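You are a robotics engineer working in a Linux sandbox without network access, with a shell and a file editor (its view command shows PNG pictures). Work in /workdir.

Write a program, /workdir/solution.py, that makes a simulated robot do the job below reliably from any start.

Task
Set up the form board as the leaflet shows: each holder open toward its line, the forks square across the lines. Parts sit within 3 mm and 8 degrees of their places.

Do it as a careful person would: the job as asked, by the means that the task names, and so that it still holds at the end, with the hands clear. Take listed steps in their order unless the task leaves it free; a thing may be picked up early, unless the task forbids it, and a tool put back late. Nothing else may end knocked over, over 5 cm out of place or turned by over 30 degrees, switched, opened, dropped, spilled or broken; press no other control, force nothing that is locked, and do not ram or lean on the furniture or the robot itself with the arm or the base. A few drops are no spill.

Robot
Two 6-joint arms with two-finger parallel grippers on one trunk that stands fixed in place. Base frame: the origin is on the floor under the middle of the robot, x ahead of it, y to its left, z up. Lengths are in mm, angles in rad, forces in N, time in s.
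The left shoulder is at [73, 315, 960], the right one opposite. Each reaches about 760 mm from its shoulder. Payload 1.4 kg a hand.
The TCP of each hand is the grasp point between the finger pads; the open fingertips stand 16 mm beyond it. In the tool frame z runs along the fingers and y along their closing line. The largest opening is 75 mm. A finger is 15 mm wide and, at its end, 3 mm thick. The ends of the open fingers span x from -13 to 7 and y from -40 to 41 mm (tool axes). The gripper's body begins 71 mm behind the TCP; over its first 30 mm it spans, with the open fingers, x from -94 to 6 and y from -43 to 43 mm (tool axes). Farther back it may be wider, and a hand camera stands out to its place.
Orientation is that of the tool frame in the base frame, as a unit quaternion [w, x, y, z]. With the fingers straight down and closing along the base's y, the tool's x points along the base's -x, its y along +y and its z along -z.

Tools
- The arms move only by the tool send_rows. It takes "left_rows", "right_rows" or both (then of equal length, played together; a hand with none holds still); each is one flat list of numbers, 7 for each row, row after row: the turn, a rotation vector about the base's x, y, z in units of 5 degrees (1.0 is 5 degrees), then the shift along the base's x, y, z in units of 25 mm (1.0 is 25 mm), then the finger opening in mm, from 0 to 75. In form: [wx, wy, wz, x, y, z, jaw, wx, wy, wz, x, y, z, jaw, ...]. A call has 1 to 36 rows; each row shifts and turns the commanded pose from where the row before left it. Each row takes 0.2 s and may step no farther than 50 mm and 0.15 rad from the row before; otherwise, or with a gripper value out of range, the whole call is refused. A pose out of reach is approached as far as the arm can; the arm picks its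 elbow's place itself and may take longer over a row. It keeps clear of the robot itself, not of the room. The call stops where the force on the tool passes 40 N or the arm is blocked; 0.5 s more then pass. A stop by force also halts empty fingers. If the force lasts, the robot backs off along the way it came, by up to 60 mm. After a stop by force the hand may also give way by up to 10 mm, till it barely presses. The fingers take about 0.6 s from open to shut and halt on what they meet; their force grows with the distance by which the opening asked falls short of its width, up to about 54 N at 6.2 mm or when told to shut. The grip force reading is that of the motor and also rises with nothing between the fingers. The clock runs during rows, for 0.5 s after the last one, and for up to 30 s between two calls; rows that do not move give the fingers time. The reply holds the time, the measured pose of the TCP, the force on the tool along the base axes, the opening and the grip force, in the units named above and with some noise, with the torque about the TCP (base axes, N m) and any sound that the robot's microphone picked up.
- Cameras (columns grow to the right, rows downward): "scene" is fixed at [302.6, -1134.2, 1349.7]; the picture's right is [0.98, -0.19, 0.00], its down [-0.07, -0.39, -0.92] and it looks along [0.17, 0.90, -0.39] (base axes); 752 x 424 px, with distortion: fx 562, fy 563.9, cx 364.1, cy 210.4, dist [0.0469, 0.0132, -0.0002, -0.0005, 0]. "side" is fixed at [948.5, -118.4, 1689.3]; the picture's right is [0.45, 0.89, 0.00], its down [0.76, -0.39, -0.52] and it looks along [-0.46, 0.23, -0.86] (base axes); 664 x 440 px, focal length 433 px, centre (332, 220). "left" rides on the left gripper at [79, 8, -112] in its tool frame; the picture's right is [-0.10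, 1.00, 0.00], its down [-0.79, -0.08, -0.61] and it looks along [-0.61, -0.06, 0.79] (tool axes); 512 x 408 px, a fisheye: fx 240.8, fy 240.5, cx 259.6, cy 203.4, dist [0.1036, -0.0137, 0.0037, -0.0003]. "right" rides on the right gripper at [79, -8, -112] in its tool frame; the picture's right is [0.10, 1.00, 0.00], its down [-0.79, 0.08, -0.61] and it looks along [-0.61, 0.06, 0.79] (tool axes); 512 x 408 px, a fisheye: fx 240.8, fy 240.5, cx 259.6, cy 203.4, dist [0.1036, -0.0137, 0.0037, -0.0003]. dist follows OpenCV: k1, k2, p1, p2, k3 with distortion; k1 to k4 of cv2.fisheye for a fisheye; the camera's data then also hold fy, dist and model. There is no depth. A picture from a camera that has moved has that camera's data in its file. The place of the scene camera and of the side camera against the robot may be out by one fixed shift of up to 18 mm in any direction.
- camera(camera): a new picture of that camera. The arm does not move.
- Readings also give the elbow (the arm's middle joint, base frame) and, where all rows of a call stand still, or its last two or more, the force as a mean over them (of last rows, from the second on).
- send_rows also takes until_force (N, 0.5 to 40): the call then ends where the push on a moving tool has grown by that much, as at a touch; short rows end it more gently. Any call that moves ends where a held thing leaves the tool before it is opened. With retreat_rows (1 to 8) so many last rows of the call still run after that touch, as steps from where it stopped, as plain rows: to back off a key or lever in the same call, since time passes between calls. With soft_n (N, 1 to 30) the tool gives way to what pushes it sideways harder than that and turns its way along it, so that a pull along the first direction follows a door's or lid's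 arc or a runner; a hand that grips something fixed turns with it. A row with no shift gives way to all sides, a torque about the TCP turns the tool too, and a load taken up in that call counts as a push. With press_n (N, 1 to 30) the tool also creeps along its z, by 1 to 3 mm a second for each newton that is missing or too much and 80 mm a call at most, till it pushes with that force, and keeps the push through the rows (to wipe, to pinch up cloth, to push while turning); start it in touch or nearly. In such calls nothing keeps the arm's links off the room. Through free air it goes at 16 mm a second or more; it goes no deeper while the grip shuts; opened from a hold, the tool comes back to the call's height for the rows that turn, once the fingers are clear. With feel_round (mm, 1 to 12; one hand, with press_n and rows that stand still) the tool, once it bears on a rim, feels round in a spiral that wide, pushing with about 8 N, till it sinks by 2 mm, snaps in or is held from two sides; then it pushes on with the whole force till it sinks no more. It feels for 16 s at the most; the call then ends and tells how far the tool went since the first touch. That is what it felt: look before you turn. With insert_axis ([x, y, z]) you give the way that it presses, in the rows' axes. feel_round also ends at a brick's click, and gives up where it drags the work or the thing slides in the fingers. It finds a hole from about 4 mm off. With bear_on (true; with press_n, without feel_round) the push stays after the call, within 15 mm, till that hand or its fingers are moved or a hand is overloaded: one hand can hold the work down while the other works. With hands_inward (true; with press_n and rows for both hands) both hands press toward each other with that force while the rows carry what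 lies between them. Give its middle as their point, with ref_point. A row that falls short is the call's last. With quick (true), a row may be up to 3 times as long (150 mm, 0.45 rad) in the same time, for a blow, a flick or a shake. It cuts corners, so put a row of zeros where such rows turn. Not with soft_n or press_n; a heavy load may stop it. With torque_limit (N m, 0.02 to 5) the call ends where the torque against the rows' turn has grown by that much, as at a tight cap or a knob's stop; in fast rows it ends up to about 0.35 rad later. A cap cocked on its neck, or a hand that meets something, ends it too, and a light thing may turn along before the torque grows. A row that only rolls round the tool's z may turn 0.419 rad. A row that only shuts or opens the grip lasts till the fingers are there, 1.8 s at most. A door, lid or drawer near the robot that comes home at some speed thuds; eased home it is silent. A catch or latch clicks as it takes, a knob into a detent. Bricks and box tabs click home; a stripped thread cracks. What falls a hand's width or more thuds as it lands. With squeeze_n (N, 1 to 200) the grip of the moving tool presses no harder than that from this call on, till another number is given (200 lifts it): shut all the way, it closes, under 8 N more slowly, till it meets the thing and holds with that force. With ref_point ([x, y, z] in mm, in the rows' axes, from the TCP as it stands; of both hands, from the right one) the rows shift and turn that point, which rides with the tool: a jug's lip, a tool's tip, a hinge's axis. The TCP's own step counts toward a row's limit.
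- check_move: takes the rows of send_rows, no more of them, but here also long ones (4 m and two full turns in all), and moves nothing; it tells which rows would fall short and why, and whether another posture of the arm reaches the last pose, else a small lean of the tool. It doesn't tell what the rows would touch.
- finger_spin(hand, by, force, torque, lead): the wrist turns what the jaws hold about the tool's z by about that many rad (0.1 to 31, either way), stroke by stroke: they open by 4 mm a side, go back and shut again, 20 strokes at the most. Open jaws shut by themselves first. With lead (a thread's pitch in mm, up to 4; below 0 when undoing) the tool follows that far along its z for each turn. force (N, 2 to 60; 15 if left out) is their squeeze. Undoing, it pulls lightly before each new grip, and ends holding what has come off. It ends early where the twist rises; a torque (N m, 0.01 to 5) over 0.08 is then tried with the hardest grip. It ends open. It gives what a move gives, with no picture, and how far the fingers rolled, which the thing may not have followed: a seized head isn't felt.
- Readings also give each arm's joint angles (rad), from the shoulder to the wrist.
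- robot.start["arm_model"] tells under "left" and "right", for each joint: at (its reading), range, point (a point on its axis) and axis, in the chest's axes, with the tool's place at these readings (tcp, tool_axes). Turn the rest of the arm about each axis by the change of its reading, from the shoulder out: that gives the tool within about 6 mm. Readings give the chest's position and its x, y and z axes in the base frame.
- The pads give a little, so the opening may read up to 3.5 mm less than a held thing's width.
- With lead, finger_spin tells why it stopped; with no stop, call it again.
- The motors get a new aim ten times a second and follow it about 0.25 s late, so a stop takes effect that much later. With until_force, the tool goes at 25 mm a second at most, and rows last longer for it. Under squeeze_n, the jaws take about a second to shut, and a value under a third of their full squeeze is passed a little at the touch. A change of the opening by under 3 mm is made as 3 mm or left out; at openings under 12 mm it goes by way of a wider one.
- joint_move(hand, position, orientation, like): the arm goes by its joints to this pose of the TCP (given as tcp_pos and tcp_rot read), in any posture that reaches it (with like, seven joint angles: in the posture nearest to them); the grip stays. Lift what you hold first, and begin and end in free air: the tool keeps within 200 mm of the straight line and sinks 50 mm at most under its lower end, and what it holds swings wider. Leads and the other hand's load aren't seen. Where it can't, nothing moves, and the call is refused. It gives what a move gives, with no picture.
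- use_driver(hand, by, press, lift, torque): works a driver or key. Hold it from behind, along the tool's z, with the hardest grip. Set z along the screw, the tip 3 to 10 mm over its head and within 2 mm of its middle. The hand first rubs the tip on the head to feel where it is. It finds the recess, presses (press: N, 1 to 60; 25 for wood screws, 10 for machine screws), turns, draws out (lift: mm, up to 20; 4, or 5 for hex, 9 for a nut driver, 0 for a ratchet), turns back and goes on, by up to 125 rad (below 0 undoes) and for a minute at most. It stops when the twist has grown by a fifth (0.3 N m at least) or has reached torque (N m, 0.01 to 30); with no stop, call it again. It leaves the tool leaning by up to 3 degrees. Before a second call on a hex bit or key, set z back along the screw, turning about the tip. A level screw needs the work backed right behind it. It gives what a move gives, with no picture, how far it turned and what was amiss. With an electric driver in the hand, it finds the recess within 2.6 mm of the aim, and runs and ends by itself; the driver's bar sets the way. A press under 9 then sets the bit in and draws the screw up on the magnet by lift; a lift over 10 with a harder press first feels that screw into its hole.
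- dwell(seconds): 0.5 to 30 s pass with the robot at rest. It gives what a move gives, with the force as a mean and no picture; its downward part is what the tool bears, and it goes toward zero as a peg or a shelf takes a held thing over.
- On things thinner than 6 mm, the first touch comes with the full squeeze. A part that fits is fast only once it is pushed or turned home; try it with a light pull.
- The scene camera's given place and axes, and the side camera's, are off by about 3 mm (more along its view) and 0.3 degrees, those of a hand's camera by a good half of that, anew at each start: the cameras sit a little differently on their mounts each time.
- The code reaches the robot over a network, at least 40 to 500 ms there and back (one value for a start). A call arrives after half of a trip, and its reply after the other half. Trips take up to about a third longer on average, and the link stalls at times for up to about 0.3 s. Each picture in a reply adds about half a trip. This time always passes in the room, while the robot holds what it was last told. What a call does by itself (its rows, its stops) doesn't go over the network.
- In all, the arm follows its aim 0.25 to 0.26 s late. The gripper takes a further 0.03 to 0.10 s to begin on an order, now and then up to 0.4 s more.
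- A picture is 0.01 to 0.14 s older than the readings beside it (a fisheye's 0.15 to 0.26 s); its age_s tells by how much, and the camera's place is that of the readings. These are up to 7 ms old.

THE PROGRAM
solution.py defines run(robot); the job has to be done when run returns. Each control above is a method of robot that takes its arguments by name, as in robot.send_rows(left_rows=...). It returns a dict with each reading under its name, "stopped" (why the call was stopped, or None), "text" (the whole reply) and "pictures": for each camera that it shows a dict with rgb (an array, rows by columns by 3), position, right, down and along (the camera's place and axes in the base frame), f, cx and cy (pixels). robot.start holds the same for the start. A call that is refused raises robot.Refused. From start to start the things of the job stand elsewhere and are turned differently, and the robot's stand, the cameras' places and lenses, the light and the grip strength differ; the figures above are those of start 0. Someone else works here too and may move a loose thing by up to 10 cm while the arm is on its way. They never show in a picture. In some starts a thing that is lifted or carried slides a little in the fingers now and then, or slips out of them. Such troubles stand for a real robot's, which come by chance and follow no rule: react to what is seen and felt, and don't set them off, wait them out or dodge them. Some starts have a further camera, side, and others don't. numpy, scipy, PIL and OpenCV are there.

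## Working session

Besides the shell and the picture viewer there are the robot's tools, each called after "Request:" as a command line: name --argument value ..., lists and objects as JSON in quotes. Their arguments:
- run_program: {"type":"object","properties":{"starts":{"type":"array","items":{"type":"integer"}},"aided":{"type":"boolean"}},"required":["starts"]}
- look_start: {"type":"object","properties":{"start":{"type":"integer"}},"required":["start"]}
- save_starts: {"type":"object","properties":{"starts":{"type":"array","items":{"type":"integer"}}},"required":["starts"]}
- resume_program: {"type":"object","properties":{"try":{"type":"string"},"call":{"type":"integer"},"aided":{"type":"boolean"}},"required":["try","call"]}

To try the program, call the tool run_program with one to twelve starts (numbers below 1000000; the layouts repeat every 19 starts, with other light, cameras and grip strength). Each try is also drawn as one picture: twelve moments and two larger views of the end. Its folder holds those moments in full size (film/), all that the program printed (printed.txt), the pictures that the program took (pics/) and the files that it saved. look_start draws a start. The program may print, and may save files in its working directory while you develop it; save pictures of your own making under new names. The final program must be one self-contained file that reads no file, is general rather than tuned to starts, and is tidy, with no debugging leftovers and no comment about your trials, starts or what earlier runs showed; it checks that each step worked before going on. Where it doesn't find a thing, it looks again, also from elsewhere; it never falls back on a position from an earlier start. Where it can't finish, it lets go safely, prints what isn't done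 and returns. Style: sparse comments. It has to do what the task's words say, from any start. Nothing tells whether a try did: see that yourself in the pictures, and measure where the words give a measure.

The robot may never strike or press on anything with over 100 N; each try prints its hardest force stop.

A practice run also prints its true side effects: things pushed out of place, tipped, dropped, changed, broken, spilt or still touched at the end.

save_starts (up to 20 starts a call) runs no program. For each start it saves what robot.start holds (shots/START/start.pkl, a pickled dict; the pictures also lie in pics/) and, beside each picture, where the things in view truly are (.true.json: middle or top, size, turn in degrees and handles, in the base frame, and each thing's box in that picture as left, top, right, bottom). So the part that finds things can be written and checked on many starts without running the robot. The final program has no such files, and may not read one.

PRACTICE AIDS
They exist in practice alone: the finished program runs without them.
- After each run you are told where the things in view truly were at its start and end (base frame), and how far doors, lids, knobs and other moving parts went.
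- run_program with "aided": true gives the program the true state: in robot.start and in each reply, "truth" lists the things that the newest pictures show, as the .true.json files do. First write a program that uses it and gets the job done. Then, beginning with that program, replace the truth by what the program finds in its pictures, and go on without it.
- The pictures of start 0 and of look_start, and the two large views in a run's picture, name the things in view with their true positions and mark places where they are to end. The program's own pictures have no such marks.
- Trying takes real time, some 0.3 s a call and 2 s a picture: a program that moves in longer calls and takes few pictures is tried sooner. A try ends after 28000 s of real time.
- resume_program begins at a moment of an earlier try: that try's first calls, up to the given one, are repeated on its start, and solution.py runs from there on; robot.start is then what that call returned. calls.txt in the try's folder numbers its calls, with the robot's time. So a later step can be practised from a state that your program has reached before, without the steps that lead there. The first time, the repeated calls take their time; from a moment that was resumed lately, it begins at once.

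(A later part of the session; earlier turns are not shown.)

View /workdir/v/a.png

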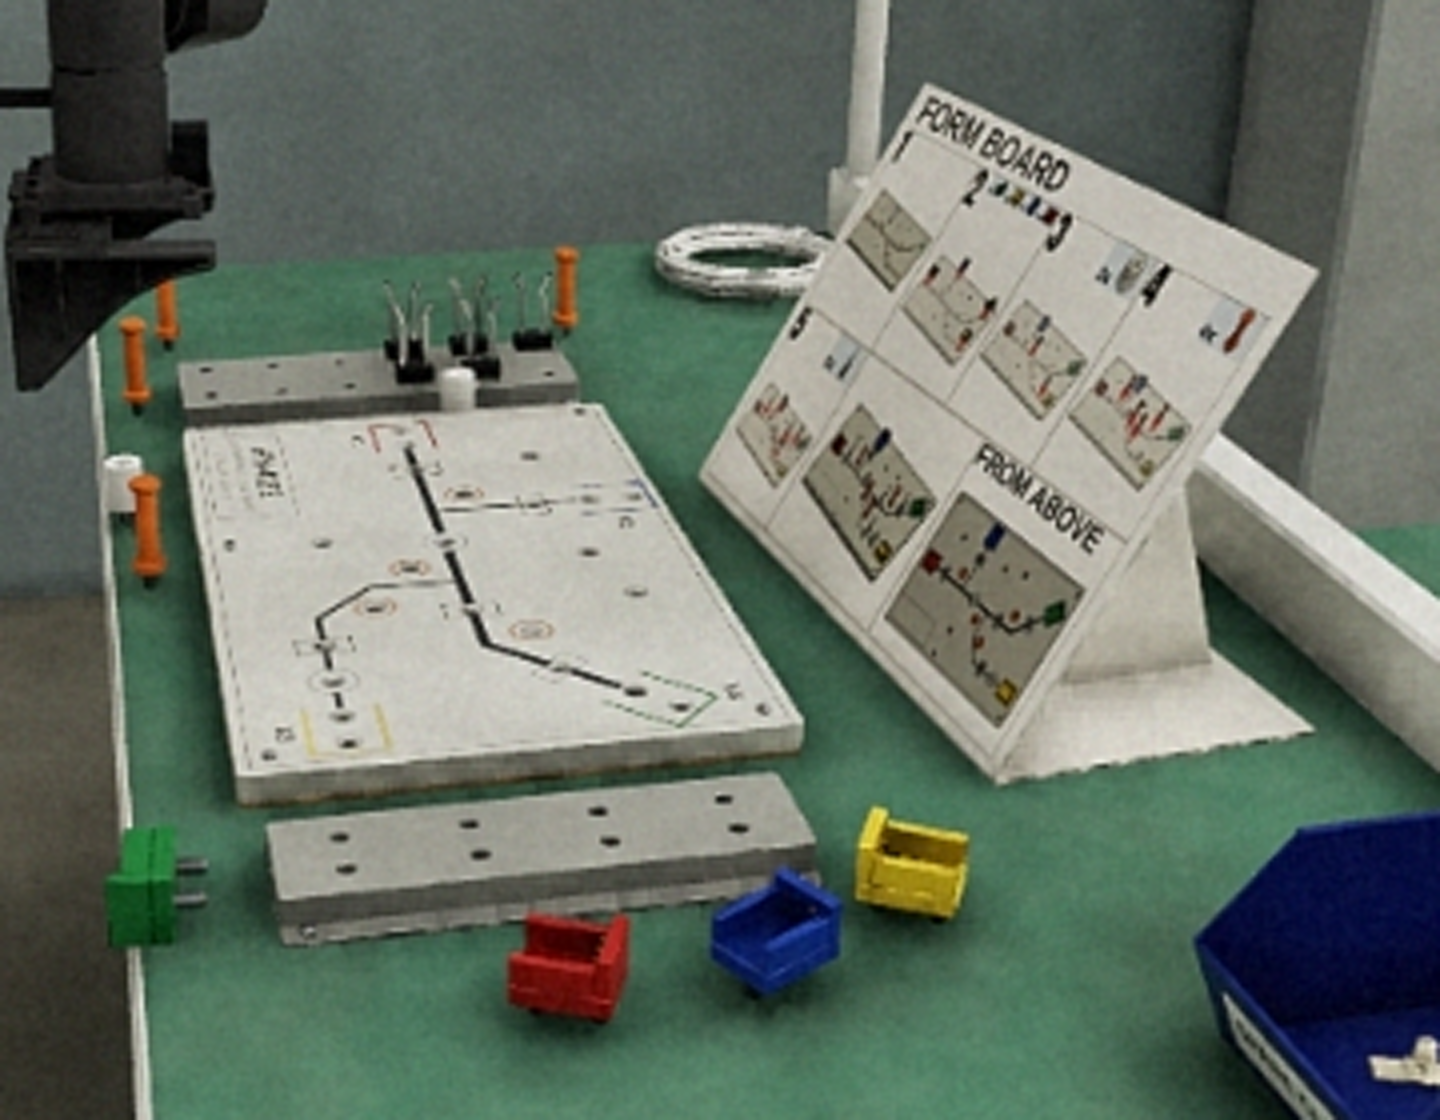

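View /workdir/v/b.png

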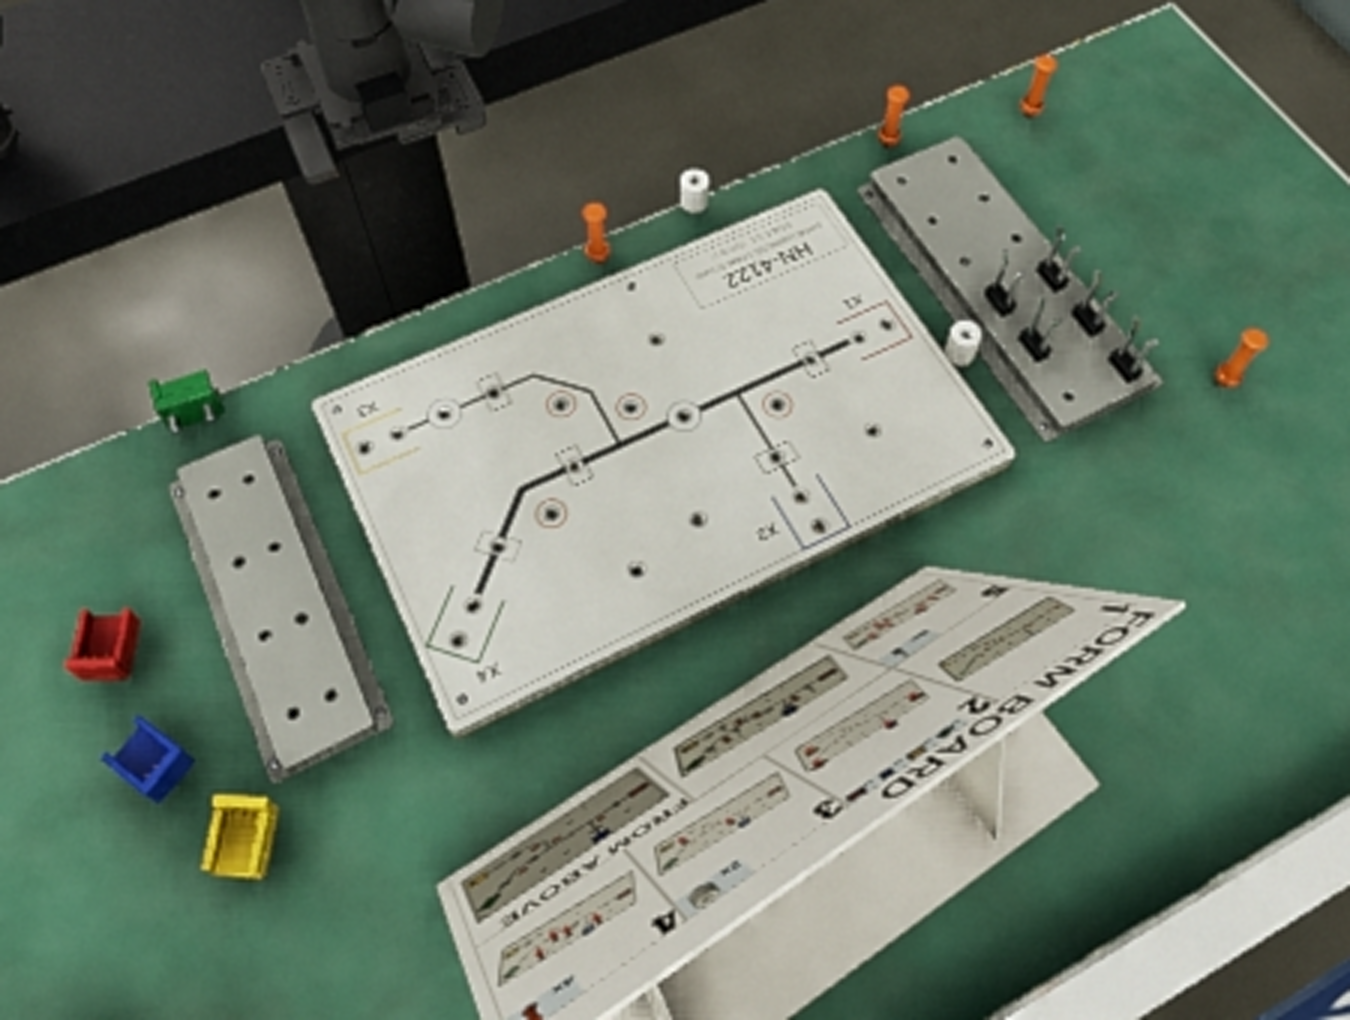

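View /workdir/v/sc0.png

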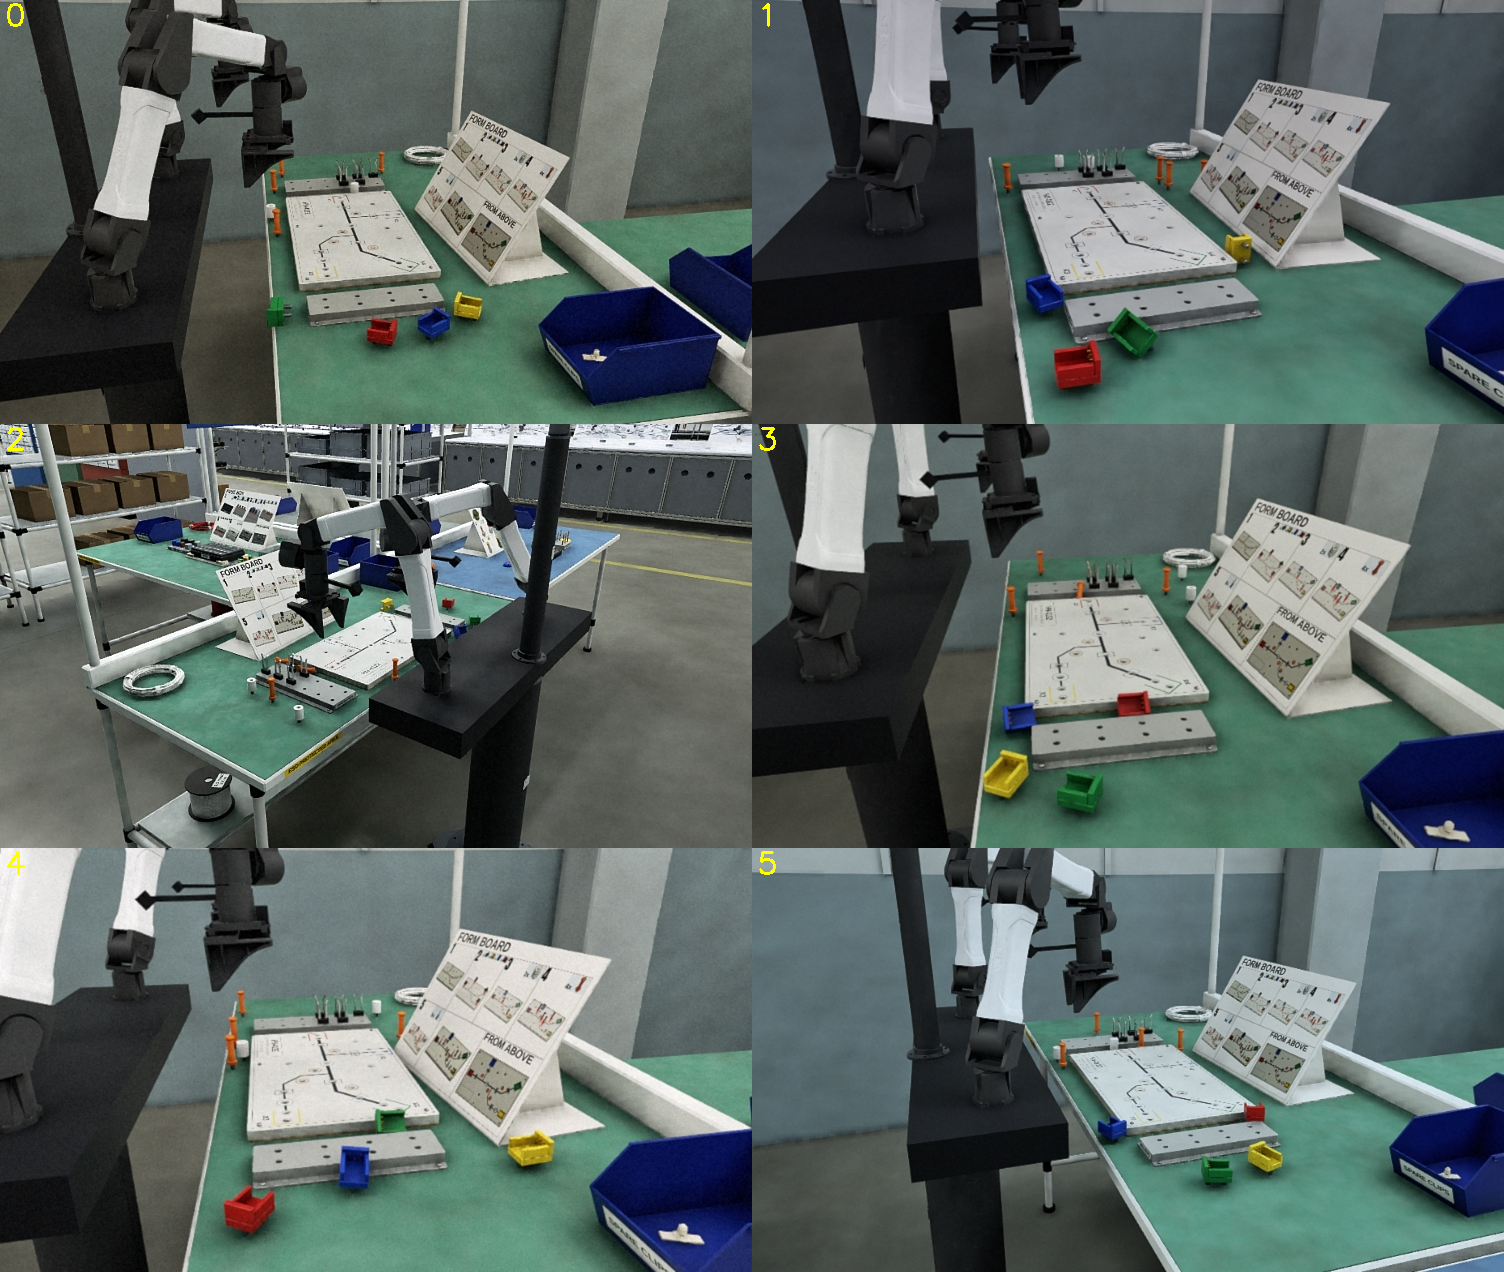

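View /workdir/v/sc1.png

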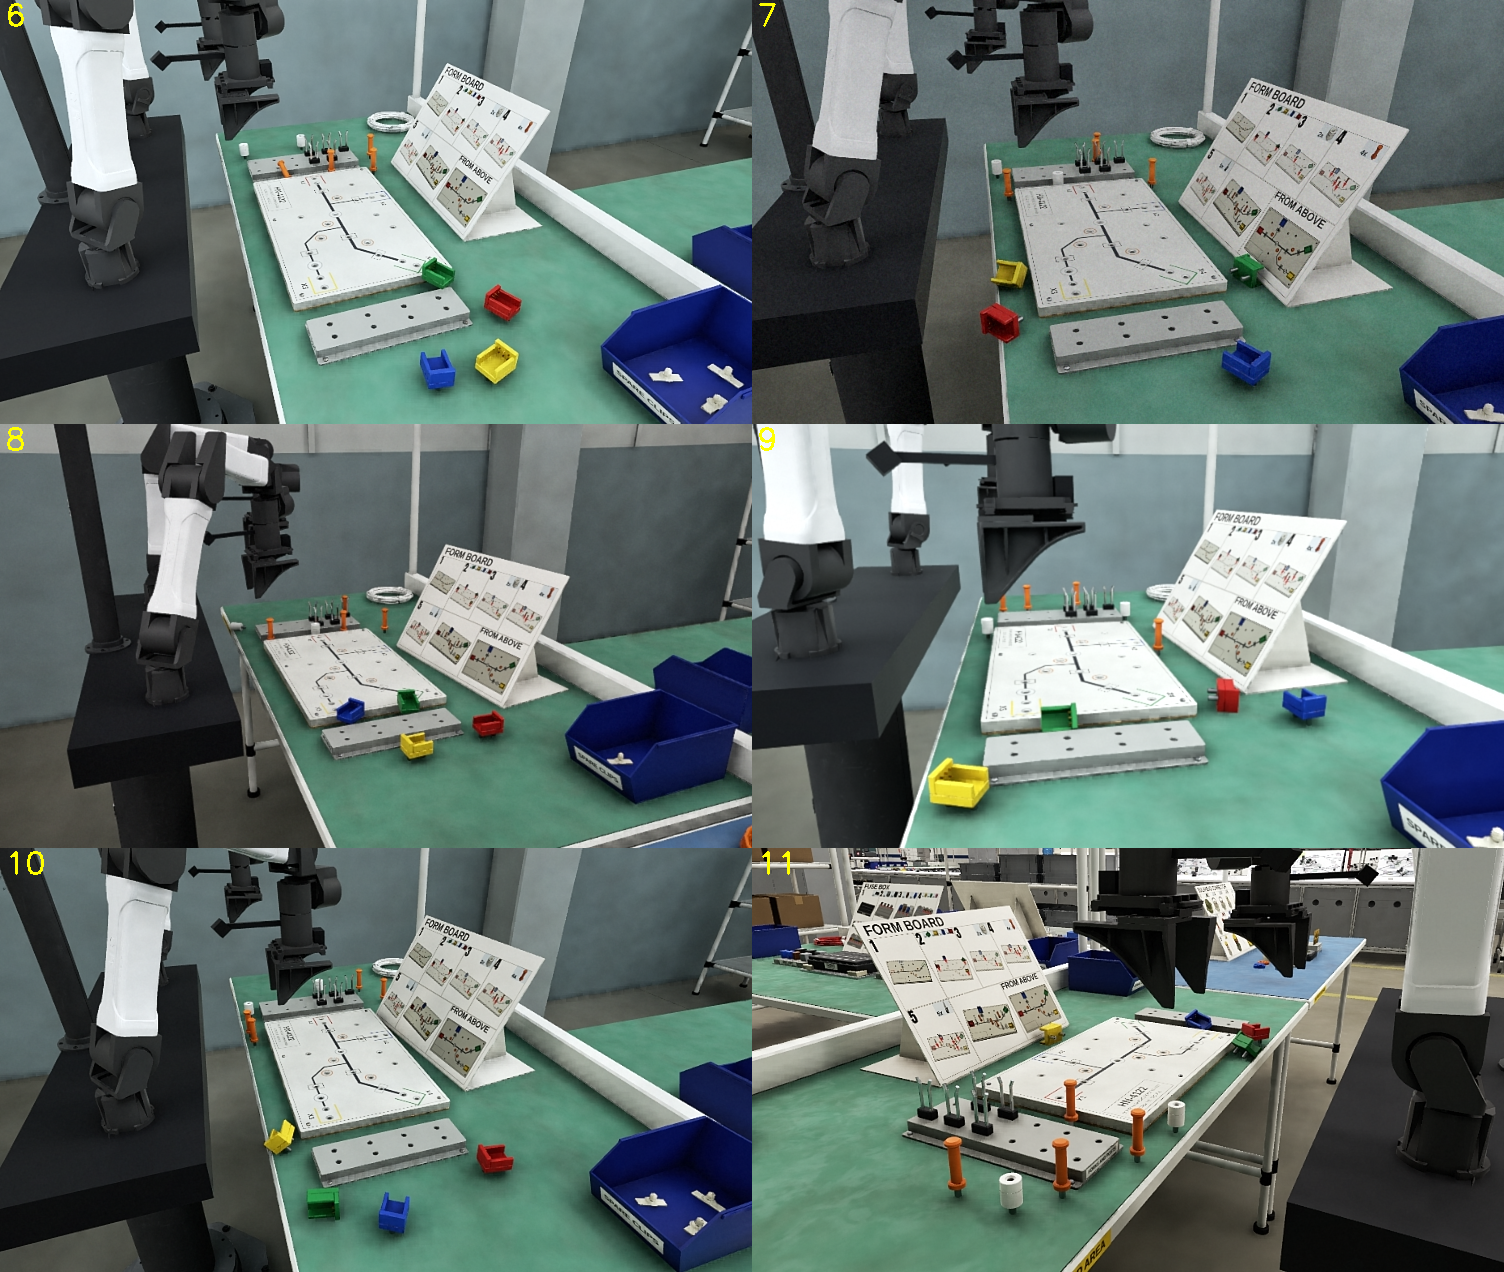

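View /workdir/v/sc2.png

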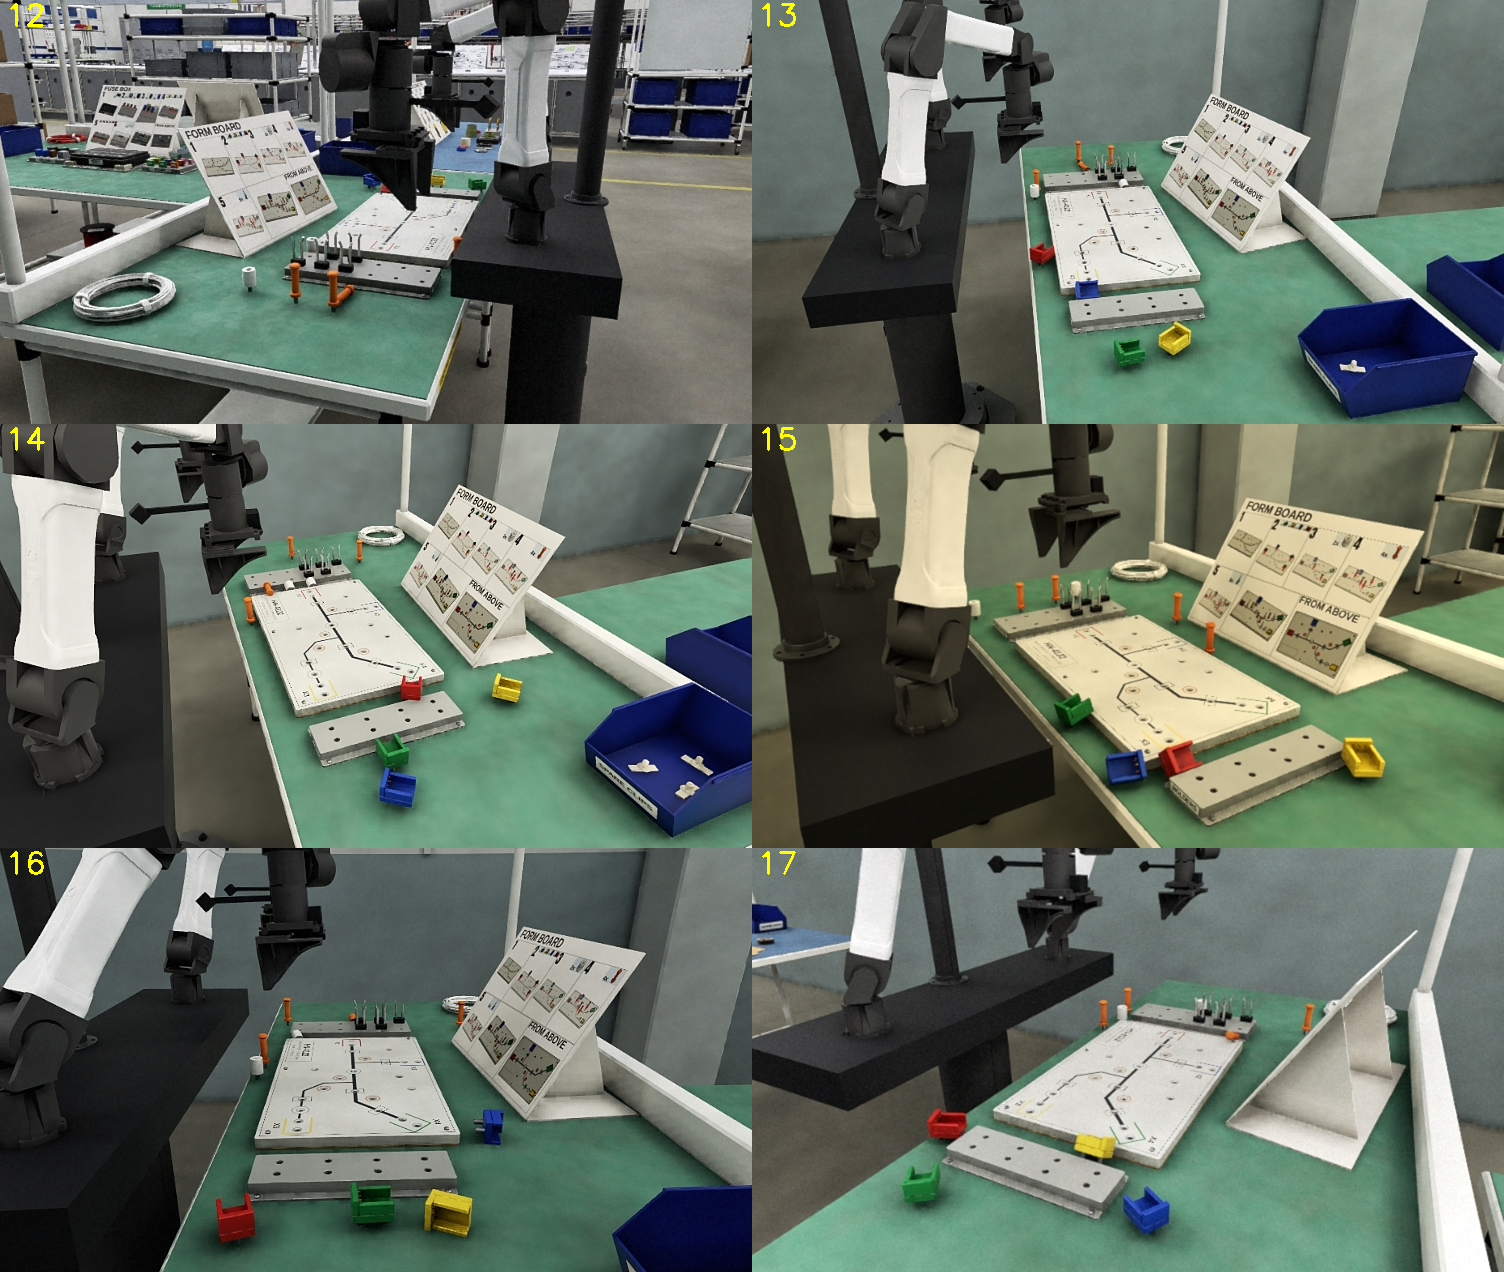

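```bash
cd /workdir; cat > truth.py <<'E'
import json,glob,pickle
def truth(s):
    T={}
    for f in glob.glob(f'/workdir/shots/{s}/pics/*.true.json'):
        for t in json.load(open(f))['things']:
            T[(t['name'],tuple(t['centre']))]=t
    return [T[k] for k in sorted(T)]
def start(s): return pickle.load(open(f'/workdir/shots/{s}/start.pkl','rb'))
if __name__=='__main__':
  for s in range(19):
    d=start(s)
    print('==',s,list(d['pictures']),d['left_tcp_pos'],d['right_tcp_pos'],d['chest position'],d['scene']['position'] if 'scene' in d else d['pictures']['scene']['position'])
    for t in truth(s):
        if t['name']=='routing fork' and t['tilt']==0: print('F',[int(v) for v in t['centre']],int(t['yaw']),end=' ');continue
        print('  ',t['name'][:9],[int(v) for v in t['centre']],int(t['yaw']),t['tilt'],[int(v) for v in t['foot_top_z']],{k:v for k,v in t.items() if k not in('name','centre','yaw','tilt','foot_top_z','box','size')} or '')
    print()
E
python3 truth.py
```

```text
== 0 ['scene', 'right', 'left', 'side'] [194.7, 519.8, 1006.5] [271.6, -11.1, 960.5] [-0.0, -0.0, 960.0] [  302.6 -1134.2  1349.7]
   clip nest [317, 233, 762] 98 0 [740, 784] 
   clip nest [558, 355, 762] 20 0 [740, 784] 
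   connector [316, -229, 758] -95 90 [740, 776] 
   connector [488, -338, 762] -26 0 [740, 784] 
   connector [583, -333, 762] 29 0 [740, 784] 
   connector [662, -292, 762] 150 0 [740, 784] 
   guide pos [328, 132, 776] -19 0 [740, 813] 
   guide pos [332, 428, 776] 52 0 [740, 813] 
   guide pos [362, 567, 776] 36 0 [740, 813] 
   guide pos [677, 539, 776] 107 0 [740, 813] 
F [535, 408, 783] -90 F [535, 462, 783] -90 F [585, 408, 783] -90 F [585, 462, 783] -90 F [635, 462, 783] -90 
== 1 ['scene', 'right', 'left', 'side'] [231.8, 495.4, 987.8] [265.4, -67.6, 1003.5] [-0.1, -0.2, 959.8] [ 175.4 -980.2 1112.5]
   clip nest [386, 362, 762] -42 0 [740, 784] 
   clip nest [467, 330, 762] -110 0 [740, 784] 
   connector [244, -375, 762] 107 0 [740, 784] 
   connector [257, -538, 762] -3 0 [740, 784] 
   connector [340, -489, 758] 107 42 [730, 786] 
   connector [583, -301, 763] 126 90 [740, 786] 
   guide pos [233, 186, 776] 87 0 [740, 813] 
   guide pos [614, 166, 776] 83 0 [740, 813] 
   guide pos [617, 113, 776] -49 0 [740, 813] 
   guide pos [707, 108, 776] -157 0 [740, 813] 
F [435, 208, 783] -90 F [435, 262, 783] -90 F [485, 208, 783] -90 F [485, 262, 783] -90 F [535, 262, 783] -90 
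== 2 ['scene', 'right', 'left', 'side'] [344.8, 346.5, 959.5] [271.6, 14.4, 960.4] [-0.1, 0.0, 959.8] [-512.9 1344.4 1521.6]
   clip nest [353, 472, 762] 175 0 [740, 784] 
   clip nest [556, 443, 762] 14 0 [740, 784] 
   connector [279, -246, 758] 58 42 [730, 786] 
   connector [287, -360, 762] 123 0 [740, 784] 
   connector [446, -455, 762] 104 0 [740, 784] 
   connector [630, -314, 758] -96 90 [740, 776] 
   guide pos [280, 149, 776] 86 0 [740, 813] 
   guide pos [476, 443, 777] -26 0 [740, 813] 
   guide pos [506, 273, 760] -172 62 [731, 789] 
   guide pos [600, 273, 760] -90 62 [734, 786] 
F [485, 308, 783] -90 F [485, 362, 783] -90 F [535, 308, 783] -96 F [535, 362, 783] -90 F [585, 362, 783] -90 
== 3 ['scene', 'right', 'left', 'side'] [210.8, 516.0, 990.8] [269.9, -42.2, 959.3] [0.0, -0.1, 960.0] [ 342.5 -958.3 1191.6]
   clip nest [714, 158, 762] 51 0 [740, 784] 
   clip nest [744, 338, 762] -105 0 [740, 784] 
   connector [289, -447, 762] 60 0 [740, 784] 
   connector [302, -312, 758] -172 42 [730, 786] 
   connector [377, -491, 762] -26 0 [740, 784] 
   connector [477, -307, 758] -1 42 [730, 786] 
   guide pos [279, 144, 776] 62 0 [740, 813] 
   guide pos [351, 450, 777] 137 0 [740, 813] 
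   guide pos [443, 223, 760] -23 62 [731, 788] 
   guide pos [670, 231, 776] -15 0 [740, 813] 
F [485, 258, 783] -90 F [485, 312, 783] -90 F [535, 258, 783] -90 F [535, 312, 783] -90 F [585, 312, 783] -90 
== 4 ['scene', 'right', 'left', 'side'] [230.1, 607.5, 960.9] [271.7, -21.3, 960.6] [0.0, 0.1, 960.1] [ 355.2 -893.1 1137.5]
   clip nest [293, 172, 762] -163 0 [740, 784] 
   clip nest [645, 463, 762] -30 0 [740, 784] 
   connector [320, -388, 762] -123 0 [740, 784] 
   connector [447, -333, 764] 79 9 [738, 790] 
   connector [525, -208, 758] 175 42 [730, 786] 
   connector [691, -327, 762] 5 0 [740, 784] 
   guide pos [272, 262, 776] -171 0 [740, 813] 
   guide pos [273, 124, 776] 159 0 [740, 813] 
   guide pos [280, 530, 776] -45 0 [740, 813] 
   guide pos [655, 232, 776] -88 0 [740, 813] 
F [485, 358, 783] -90 F [485, 412, 783] -90 F [535, 358, 783] -90 F [535, 412, 783] -90 F [585, 412, 783] -90 
== 5 ['scene', 'right', 'left', 'side'] [223.1, 507.9, 1020.8] [271.3, -33.5, 959.7] [-0.0, -0.0, 960.0] [  -14.6 -1240.6  1255.8]
   clip nest [277, 188, 762] 82 0 [740, 784] 
   clip nest [446, 217, 762] 139 0 [740, 784] 
   connector [281, -291, 762] -67 0 [740, 784] 
   connector [399, -499, 762] 161 0 [740, 784] 
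   connector [500, -484, 762] 106 0 [740, 784] 
   connector [577, -317, 767] -113 4 [743, 791] 
   guide pos [278, 130, 776] 178 0 [740, 813] 
   guide pos [449, 404, 776] -116 0 [740, 813] 
   guide pos [523, 202, 776] 109 0 [740, 813] 
   guide pos [622, 153, 776] -33 0 [740, 813] 
F [485, 258, 783] -90 F [485, 312, 783] -90 F [535, 258, 783] -90 F [535, 312, 783] -90 F [585, 312, 783] -90 
== 6 ['scene', 'right', 'left', 'side'] [245.8, 481.6, 959.3] [261.9, -80.5, 990.1] [0.0, -0.0, 959.9] [ 215.5 -956.3 1298.7]
   clip nest [315, 343, 762] 17 0 [740, 784] 
   clip nest [483, 359, 762] 35 0 [740, 784] 
   connector [470, -547, 762] -100 0 [740, 784] 
   connector [555, -564, 762] 18 0 [740, 784] 
   connector [567, -362, 768] 117 0 [746, 790] 
   connector [635, -460, 762] 114 0 [740, 784] 
   guide pos [398, 173, 760] 8 62 [734, 786] 
   guide pos [518, 155, 776] 127 0 [740, 813] 
   guide pos [627, 129, 776] 33 0 [740, 813] 
   guide pos [655, 229, 776] 3 0 [740, 813] 
F [485, 208, 783] -90 F [485, 262, 783] -90 F [535, 208, 783] -90 F [535, 262, 783] -90 F [585, 262, 783] -90 
== 7 ['scene', 'right', 'left', 'side'] [237.7, 495.1, 980.9] [315.3, -108.1, 960.1] [-0.0, 0.1, 960.0] [  258.2 -1001.5  1217.6]
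   clip nest [278, 274, 762] 99 0 [740, 784] 
   clip nest [412, 159, 762] -125 0 [740, 784] 
   connector [260, -359, 758] 127 90 [740, 776] 
   connector [277, -234, 758] -30 42 [730, 786] 
   connector [546, -527, 762] -60 0 [740, 784] 
   connector [653, -316, 758] 105 90 [740, 776] 
   guide pos [296, 124, 776] -132 0 [740, 813] 
   guide pos [532, 305, 776] 106 0 [740, 813] 
   guide pos [549, 362, 777] -169 0 [740, 813] 
   guide pos [628, 119, 776] 146 0 [740, 813] 
F [485, 208, 783] -90 F [485, 262, 783] -90 F [535, 208, 783] -90 F [535, 262, 783] -90 F [585, 262, 783] -90 
== 8 ['scene', 'right', 'left', 'side'] [303.8, 254.7, 1003.1] [270.6, -5.5, 959.4] [0.0, -0.1, 959.9] [   65.3 -1244.6  1286.9]
   clip nest [270, 357, 752] 60 90 [736, 767] 
   clip nest [462, 210, 762] 157 0 [740, 784] 
   connector [387, -309, 768] 35 0 [746, 790] 
   connector [458, -459, 762] -178 0 [740, 784] 
   connector [510, -310, 767] 78 3 [743, 790] 
   connector [616, -437, 762] -3 0 [740, 784] 
   guide pos [336, 211, 777] -75 0 [740, 813] 
   guide pos [546, 209, 776] 25 0 [740, 813] 
   guide pos [594, 343, 780] 175 0 [744, 817] 
   guide pos [663, 186, 776] 157 0 [740, 813] 
F [485, 258, 783] -90 F [485, 312, 783] -90 F [535, 258, 783] -90 F [535, 312, 783] -90 F [585, 312, 783] -90 
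== 9 ['scene', 'right', 'left', 'side'] [230.4, 500.2, 994.2] [289.9, -422.6, 957.5] [0.0, -0.0, 960.1] [ 323.2 -979.2 1068.3]
   clip nest [246, 124, 762] -111 0 [740, 784] 
   clip nest [570, 224, 762] 67 0 [740, 784] 
   connector [251, -497, 762] 158 0 [740, 784] 
   connector [361, -359, 758] -1 42 [730, 786] 
   connector [609, -310, 758] -109 90 [740, 776] 
   connector [701, -376, 762] -82 0 [740, 784] 
   guide pos [274, 327, 776] -34 0 [740, 813] 
   guide pos [336, 346, 776] -152 0 [740, 813] 
   guide pos [467, 369, 776] -86 0 [740, 813] 
   guide pos [578, -58, 776] -129 0 [740, 813] 
F [435, 208, 783] -90 F [435, 262, 783] -90 F [485, 208, 783] -90 F [485, 262, 783] -90 F [535, 262, 783] -90 
== 10 ['scene', 'right', 'left', 'side'] [279.6, 571.4, 960.8] [317.2, -100.9, 960.4] [-0.0, 0.1, 959.9] [ 216.4 -921.3 1281.1]
   clip nest [282, 276, 762] 14 0 [740, 784] 
   clip nest [511, 395, 762] 45 0 [740, 784] 
   connector [278, -294, 758] -110 42 [730, 786] 
   connector [311, -454, 758] -14 90 [740, 776] 
   connector [400, -513, 762] -123 0 [740, 784] 
   connector [596, -463, 762] 171 0 [740, 784] 
   form boar [738, -25, 873] -83 0 [740, 1005] 
   guide pos [270, 156, 776] 149 0 [740, 813] 
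   guide pos [274, 105, 776] -171 0 [740, 813] 
   guide pos [634, 369, 776] -135 0 [740, 813] 
   guide pos [679, 268, 776] 110 0 [740, 813] 
F [485, 258, 783] -90 F [485, 312, 783] -90 F [535, 258, 783] -90 F [535, 312, 783] -90 F [585, 312, 783] -90 
== 11 ['scene', 'right', 'left', 'side'] [304.8, 306.0, 990.4] [268.9, -46.4, 960.5] [0.1, -0.1, 960.3] [ 100.6  831.  1123.3]
   clip nest [370, 150, 762] -167 0 [740, 784] 
   clip nest [454, 416, 762] -32 0 [740, 784] 
   connector [377, -222, 758] -36 42 [730, 786] 
   connector [381, -306, 762] 53 0 [740, 784] 
   connector [510, -317, 763] -23 26 [733, 793] 
   connector [761, -109, 758] -97 90 [740, 776] 
   guide pos [382, 251, 776] 98 0 [740, 813] 
   guide pos [422, 364, 776] 169 0 [740, 813] 
   guide pos [510, 208, 776] -47 0 [740, 813] 
   guide pos [531, 419, 776] 56 0 [740, 813] 
F [585, 258, 783] -90 F [585, 312, 783] -90 F [635, 258, 783] -90 F [635, 312, 783] -90 F [685, 312, 783] -90 
== 12 ['scene', 'right', 'left', 'side'] [194.9, 521.3, 984.4] [303.5, -386.3, 956.2] [-0.0, -0.0, 960.0] [  32. 1257. 1187.]
   clip nest [495, 220, 762] -46 0 [740, 784] 
   clip nest [537, 412, 762] 71 0 [740, 784] 
   connector [238, -458, 762] 29 0 [740, 784] 
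   connector [367, -474, 762] 3 0 [740, 784] 
   connector [475, -308, 758] -180 42 [730, 786] 
   connector [560, -402, 762] -31 0 [740, 784] 
   guide pos [191, 199, 776] -176 0 [740, 813] 
   guide pos [360, 390, 749] -97 91 [739, 759] 
   guide pos [360, 441, 776] 117 0 [740, 813] 
   guide pos [435, 430, 776] 26 0 [740, 813] 
F [385, 258, 783] -90 F [385, 312, 783] -90 F [435, 258, 783] -90 F [435, 312, 783] -90 F [485, 312, 783] -90 
== 13 ['scene', 'right', 'left', 'side'] [226.4, 499.9, 1019.3] [265.9, -53.0, 960.6] [0.0, 0.1, 959.9] [  291.5 -1313.   1419.6]
   clip nest [332, 143, 762] -92 0 [740, 784] 
   clip nest [593, 162, 753] -2 78 [733, 773] 
   connector [331, -200, 762] -132 0 [740, 784] 
   connector [411, -358, 758] 178 42 [730, 786] 
   connector [457, -564, 762] -174 0 [740, 784] 
   connector [543, -545, 762] 33 0 [740, 784] 
   guide pos [341, 184, 776] -63 0 [740, 813] 
   guide pos [488, 409, 776] -12 0 [740, 813] 
   guide pos [500, 338, 749] 15 91 [736, 763] 
   guide pos [586, 348, 776] 82 0 [740, 813] 
F [535, 208, 783] -90 F [535, 262, 783] -90 F [585, 208, 783] -90 F [585, 262, 783] -90 F [635, 262, 783] -90 
== 14 ['scene', 'right', 'left', 'side'] [252.2, 593.7, 961.4] [272.7, -21.3, 959.7] [0.2, 0.0, 960.0] [ 246.7 -808.6 1305.6]
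   clip nest [469, 312, 753] 90 78 [737, 769] 
   clip nest [531, 312, 753] 20 78 [733, 773] 
   connector [453, -414, 762] 144 0 [740, 784] 
   connector [474, -346, 762] -90 0 [740, 784] 
   connector [572, -218, 767] -121 5 [742, 791] 
   connector [737, -281, 762] 135 0 [740, 784] 
   guide pos [341, 175, 776] -32 0 [740, 813] 
   guide pos [410, 310, 767] -93 85 [754, 779] 
   guide pos [532, 551, 776] -22 0 [740, 813] 
   guide pos [720, 443, 776] -142 0 [740, 813] 
F [535, 358, 783] -90 F [535, 412, 783] -90 F [585, 358, 783] -90 F [585, 412, 783] -90 F [635, 412, 783] -90 
== 15 ['scene', 'right', 'left', 'side'] [261.4, 461.7, 1007.3] [311.3, -117.6, 987.5] [0.0, -0.1, 960.1] [ -37.5 -919.9 1216.8]
   clip nest [294, 299, 762] 109 0 [740, 784] 
   clip nest [561, 313, 762] -52 0 [740, 784] 
   connector [282, -389, 758] -17 42 [730, 786] 
   connector [288, -230, 765] -170 14 [736, 793] 
   connector [356, -409, 758] 179 42 [730, 786] 
   connector [562, -537, 762] 59 0 [740, 784] 
   guide pos [403, 291, 776] 34 0 [740, 813] 
   guide pos [500, 304, 776] -170 0 [740, 813] 
   guide pos [627, -140, 777] -111 0 [740, 813] 
   guide pos [678, 39, 776] -110 0 [740, 813] 
F [485, 158, 783] -90 F [485, 212, 783] -90 F [535, 158, 783] -90 F [535, 212, 783] -90 F [585, 212, 783] -90 
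== 16 ['scene', 'right', 'left', 'side'] [187.4, 625.8, 961.0] [268.5, 53.3, 960.3] [0.1, 0.0, 959.9] [ 385.8 -805.7 1123.9]
   clip nest [223, 139, 762] 120 0 [740, 784] 
   clip nest [285, 362, 753] -169 79 [733, 773] 
   connector [270, -328, 762] -74 0 [740, 784] 
   connector [420, -312, 762] -177 0 [740, 784] 
   connector [507, -317, 758] 154 90 [740, 776] 
   connector [609, -115, 758] 80 90 [740, 776] 
   guide pos [229, 199, 776] -119 0 [740, 813] 
   guide pos [246, 522, 777] 121 0 [740, 813] 
   guide pos [419, 533, 749] 92 91 [739, 759] 
   guide pos [694, 467, 776] -158 0 [740, 813] 
F [435, 408, 783] -90 F [435, 462, 783] -90 F [485, 408, 783] -90 F [485, 462, 783] -90 F [535, 462, 783] -90 
== 17 ['scene', 'right', 'left', 'side'] [273.8, 575.3, 960.6] [268.8, -53.8, 1001.2] [-0.1, 0.1, 960.2] [ 816.5 -824.4 1190.3]
   clip nest [300, 214, 762] -25 0 [740, 784] 
   clip nest [461, 350, 762] -112 0 [740, 784] 
   connector [288, -364, 762] -157 0 [740, 784] 
   connector [358, -480, 762] -52 0 [740, 784] 
   connector [517, -310, 761] 0 33 [733, 790] 
   connector [637, -396, 762] -31 0 [740, 784] 
   guide pos [280, 154, 776] -144 0 [740, 813] 
   guide pos [288, 271, 776] -7 0 [740, 813] 
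   guide pos [583, 203, 761] 1 67 [738, 785] 
   guide pos [718, 340, 776] 168 0 [740, 813] 
F [485, 258, 783] -90 F [485, 312, 783] -90 F [535, 258, 783] -90 F [535, 312, 783] -90 F [585, 312, 783] -90 
== 18 ['scene', 'right', 'left', 'side'] [330.1, 218.1, 959.9] [319.4, -100.3, 959.8] [-0.1, -0.1, 960.0] [ 146.7 1195.2 1127.1]
   clip nest [330, 273, 762] -93 0 [740, 784] 
   clip nest [667, 239, 762] -165 0 [740, 784] 
   connector [263, -260, 758] 107 90 [740, 776] 
   connector [322, -525, 758] -27 42 [730, 786] 
   connector [467, -568, 762] 99 0 [740, 784] 
   connector [724, -405, 762] -63 0 [740, 784] 
   guide pos [326, 318, 777] 122 0 [740, 813] 
   guide pos [438, 302, 776] -78 0 [740, 813] 
   guide pos [554, 311, 777] -105 0 [740, 813] 
   guide pos [580, 115, 757] 59 69 [732, 783] 
F [485, 158, 783] -90 F [485, 212, 783] -90 F [535, 158, 783] -90 F [535, 212, 783] -90 F [585, 212, 783] -90 
```

Request:
save_starts --starts '[19,20,21,22,23,24,25,26,27,28,29,30,31,32,33,34,35,36,37]'

```text
shots/19: start.pkl, pics/000_scene.true.json, pics/000_right.true.json, pics/000_left.true.json, pics/000_side.true.json
shots/20: start.pkl, pics/000_scene.true.json, pics/000_right.true.json, pics/000_left.true.json, pics/000_side.true.json
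shots/21: start.pkl, pics/000_scene.true.json, pics/000_right.true.json, pics/000_left.true.json, pics/000_side.true.json
shots/22: start.pkl, pics/000_scene.true.json, pics/000_right.true.json, pics/000_left.true.json, pics/000_side.true.json
shots/23: start.pkl, pics/000_scene.true.json, pics/000_right.true.json, pics/000_left.true.json, pics/000_side.true.json
shots/24: start.pkl, pics/000_scene.true.json, pics/000_right.true.json, pics/000_left.true.json, pics/000_side.true.json
shots/25: start.pkl, pics/000_scene.true.json, pics/000_right.true.json, pics/000_left.true.json, pics/000_side.true.json
shots/26: start.pkl, pics/000_scene.true.json, pics/000_right.true.json, pics/000_left.true.json, pics/000_side.true.json
shots/27: start.pkl, pics/000_scene.true.json, pics/000_right.true.json, pics/000_left.true.json, pics/000_side.true.json
shots/28: start.pkl, pics/000_scene.true.json, pics/000_right.true.json, pics/000_left.true.json, pics/000_side.true.json
shots/29: start.pkl, pics/000_scene.true.json, pics/000_right.true.json, pics/000_left.true.json, pics/000_side.true.json
shots/30: start.pkl, pics/000_scene.true.json, pics/000_right.true.json, pics/000_left.true.json, pics/000_side.true.json
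shots/31: start.pkl, pics/000_scene.true.json, pics/000_right.true.json, pics/000_left.true.json, pics/000_side.true.json
shots/32: start.pkl, pics/000_scene.true.json, pics/000_right.true.json, pics/000_left.true.json, pics/000_side.true.json
shots/33: start.pkl, pics/000_scene.true.json, pics/000_right.true.json, pics/000_left.true.json, pics/000_side.true.json
shots/34: start.pkl, pics/000_scene.true.json, pics/000_right.true.json, pics/000_left.true.json, pics/000_side.true.json
shots/35: start.pkl, pics/000_scene.true.json, pics/000_right.true.json, pics/000_left.true.json, pics/000_side.true.json
shots/36: start.pkl, pics/000_scene.true.json, pics/000_right.true.json, pics/000_left.true.json, pics/000_side.true.json
shots/37: start.pkl, pics/000_scene.true.json, pics/000_right.true.json, pics/000_left.true.json, pics/000_side.true.json
```

```bash
cd /workdir; python3 - <<'E'
from truth import *
import numpy as np
for s in range(19):
    a,b=truth(s),truth(s+19)
    d=start(s+19)
    A={tuple(t['centre']) for t in a};B={tuple(t['centre']) for t in b}
    p=d['pictures']
    print(s,len(A),len(B),len(A&B),list(p),p['left']['f'],p['left']['rgb'].shape,p['scene']['position'],start(s)['pictures']['side']['position'],p.get('side',{}).get('position'), start(s)['pictures']['left']['f'])
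E
```

```text
0 15 15 10 ['scene', 'right', 'left', 'side'] 240.8 (408, 512, 3) [  -1.5  975.5 1063.7] [ 948.5 -118.4 1689.3] [-105.5 -521.2 1963.9] 240.8
1 15 15 15 ['scene', 'right', 'left', 'side'] 240.8 (408, 512, 3) [ -153.9 -1209.7  1231.2] [ 848.3  369.9 1736.6] [ -36.8 -502.9 1673.1] 240.8
2 15 15 15 ['scene', 'right', 'left', 'side'] 240.8 (408, 512, 3) [ 115.7 -864.2 1273.2] [ 713.2  570.1 1665.9] [1181.8 -159.1 1527. ] 240.8
3 15 15 11 ['scene', 'right', 'left', 'side'] 240.8 (408, 512, 3) [  80.7 -912.4 1132.5] [ 866.1  635.  1558.8] [ 700.4 -817.3 1431.7] 240.8
4 15 15 15 ['scene', 'right', 'left', 'side'] 240.8 (408, 512, 3) [ 107.5 -865.5 1098.3] [ 729.8 1230.3 1585.7] [  34.4 -388.1 1746.6] 240.8
5 15 15 13 ['scene', 'right', 'left', 'side'] 240.8 (408, 512, 3) [  12.4  808.1 1061.6] [ 273.8 -764.9 1541.8] [ 138.3 -836.5 1392.9] 240.8
6 15 15 15 ['scene', 'right', 'left', 'side'] 240.8 (408, 512, 3) [ -11.5 1196.6 1182.6] [ 737.9 -612.  1709.3] [ 215.3 -787.8 1574.5] 240.8
7 15 15 12 ['scene', 'right', 'left', 'side'] 240.8 (408, 512, 3) [ -48.4 -952.2 1084.6] [ 323.8  569.8 1738. ] [ 830.9  453.4 1669.9] 240.8
8 15 15 15 ['scene', 'right', 'left', 'side'] 240.8 (408, 512, 3) [ 293.8 -928.4 1239.1] [  -74.7 -1347.7  1903.5] [   40.3 -1410.7  1863.1] 240.8
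9 15 15 15 ['scene', 'right', 'left', 'side'] 240.8 (408, 512, 3) [-171.4  814.  1167.3] [ 234.8 -639.2 1659.4] [1076.5  543.5 1467.9] 240.8
10 16 15 14 ['scene', 'right', 'left', 'side'] 240.8 (408, 512, 3) [ 252.4 -995.1 1140.9] [ 806.4 -388.2 1738.1] [   58.8 -1425.8  1916.3] 240.8
11 15 15 15 ['scene', 'right', 'left', 'side'] 240.8 (408, 512, 3) [ -25.2  866.6 1092.9] [ 311.9 -709.  1391.2] [ 337.9 -716.4 1419.7] 240.8
12 15 15 13 ['scene', 'right', 'left', 'side'] 240.8 (408, 512, 3) [ 172.1  882.6 1160.9] [-284.6 -603.7 1889.9] [ 579.8 -672.7 1577. ] 240.8
13 15 15 13 ['scene', 'right', 'left', 'side'] 240.8 (408, 512, 3) [-209.9  770.4 1184.3] [ 413.1 -667.3 1733.1] [ 392.  -862.7 1502.3] 240.8
14 15 15 15 ['scene', 'right', 'left', 'side'] 240.8 (408, 512, 3) [-221.  -601.2 1160.6] [ 291.4  680.4 1681.5] [ 216.7  641.8 1655.6] 240.8
15 15 15 15 ['scene', 'right', 'left', 'side'] 240.8 (408, 512, 3) [   45.4 -1352.2  1118.1] [1138.5 -434.1 1454.6] [   2.8 -637.9 1648.9] 240.8
16 15 15 15 ['scene', 'right', 'left', 'side'] 240.8 (408, 512, 3) [ 121.7 -775.1 1107.1] [ 215.7 -117.4 1836.6] [1037.6 -285.3 1459.6] 240.8
17 15 15 15 ['scene', 'right', 'left', 'side'] 240.8 (408, 512, 3) [  12.3 -861.2 1129.2] [-364.2 -742.5 2290.4] [ 794.7  617.8 1619.9] 240.8
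18 15 15 12 ['scene', 'right', 'left', 'side'] 240.8 (408, 512, 3) [ 101.4 -983.  1170.4] [-304.9  951.3 2122. ] [ 867.7 -437.4 1743.3] 240.8
```

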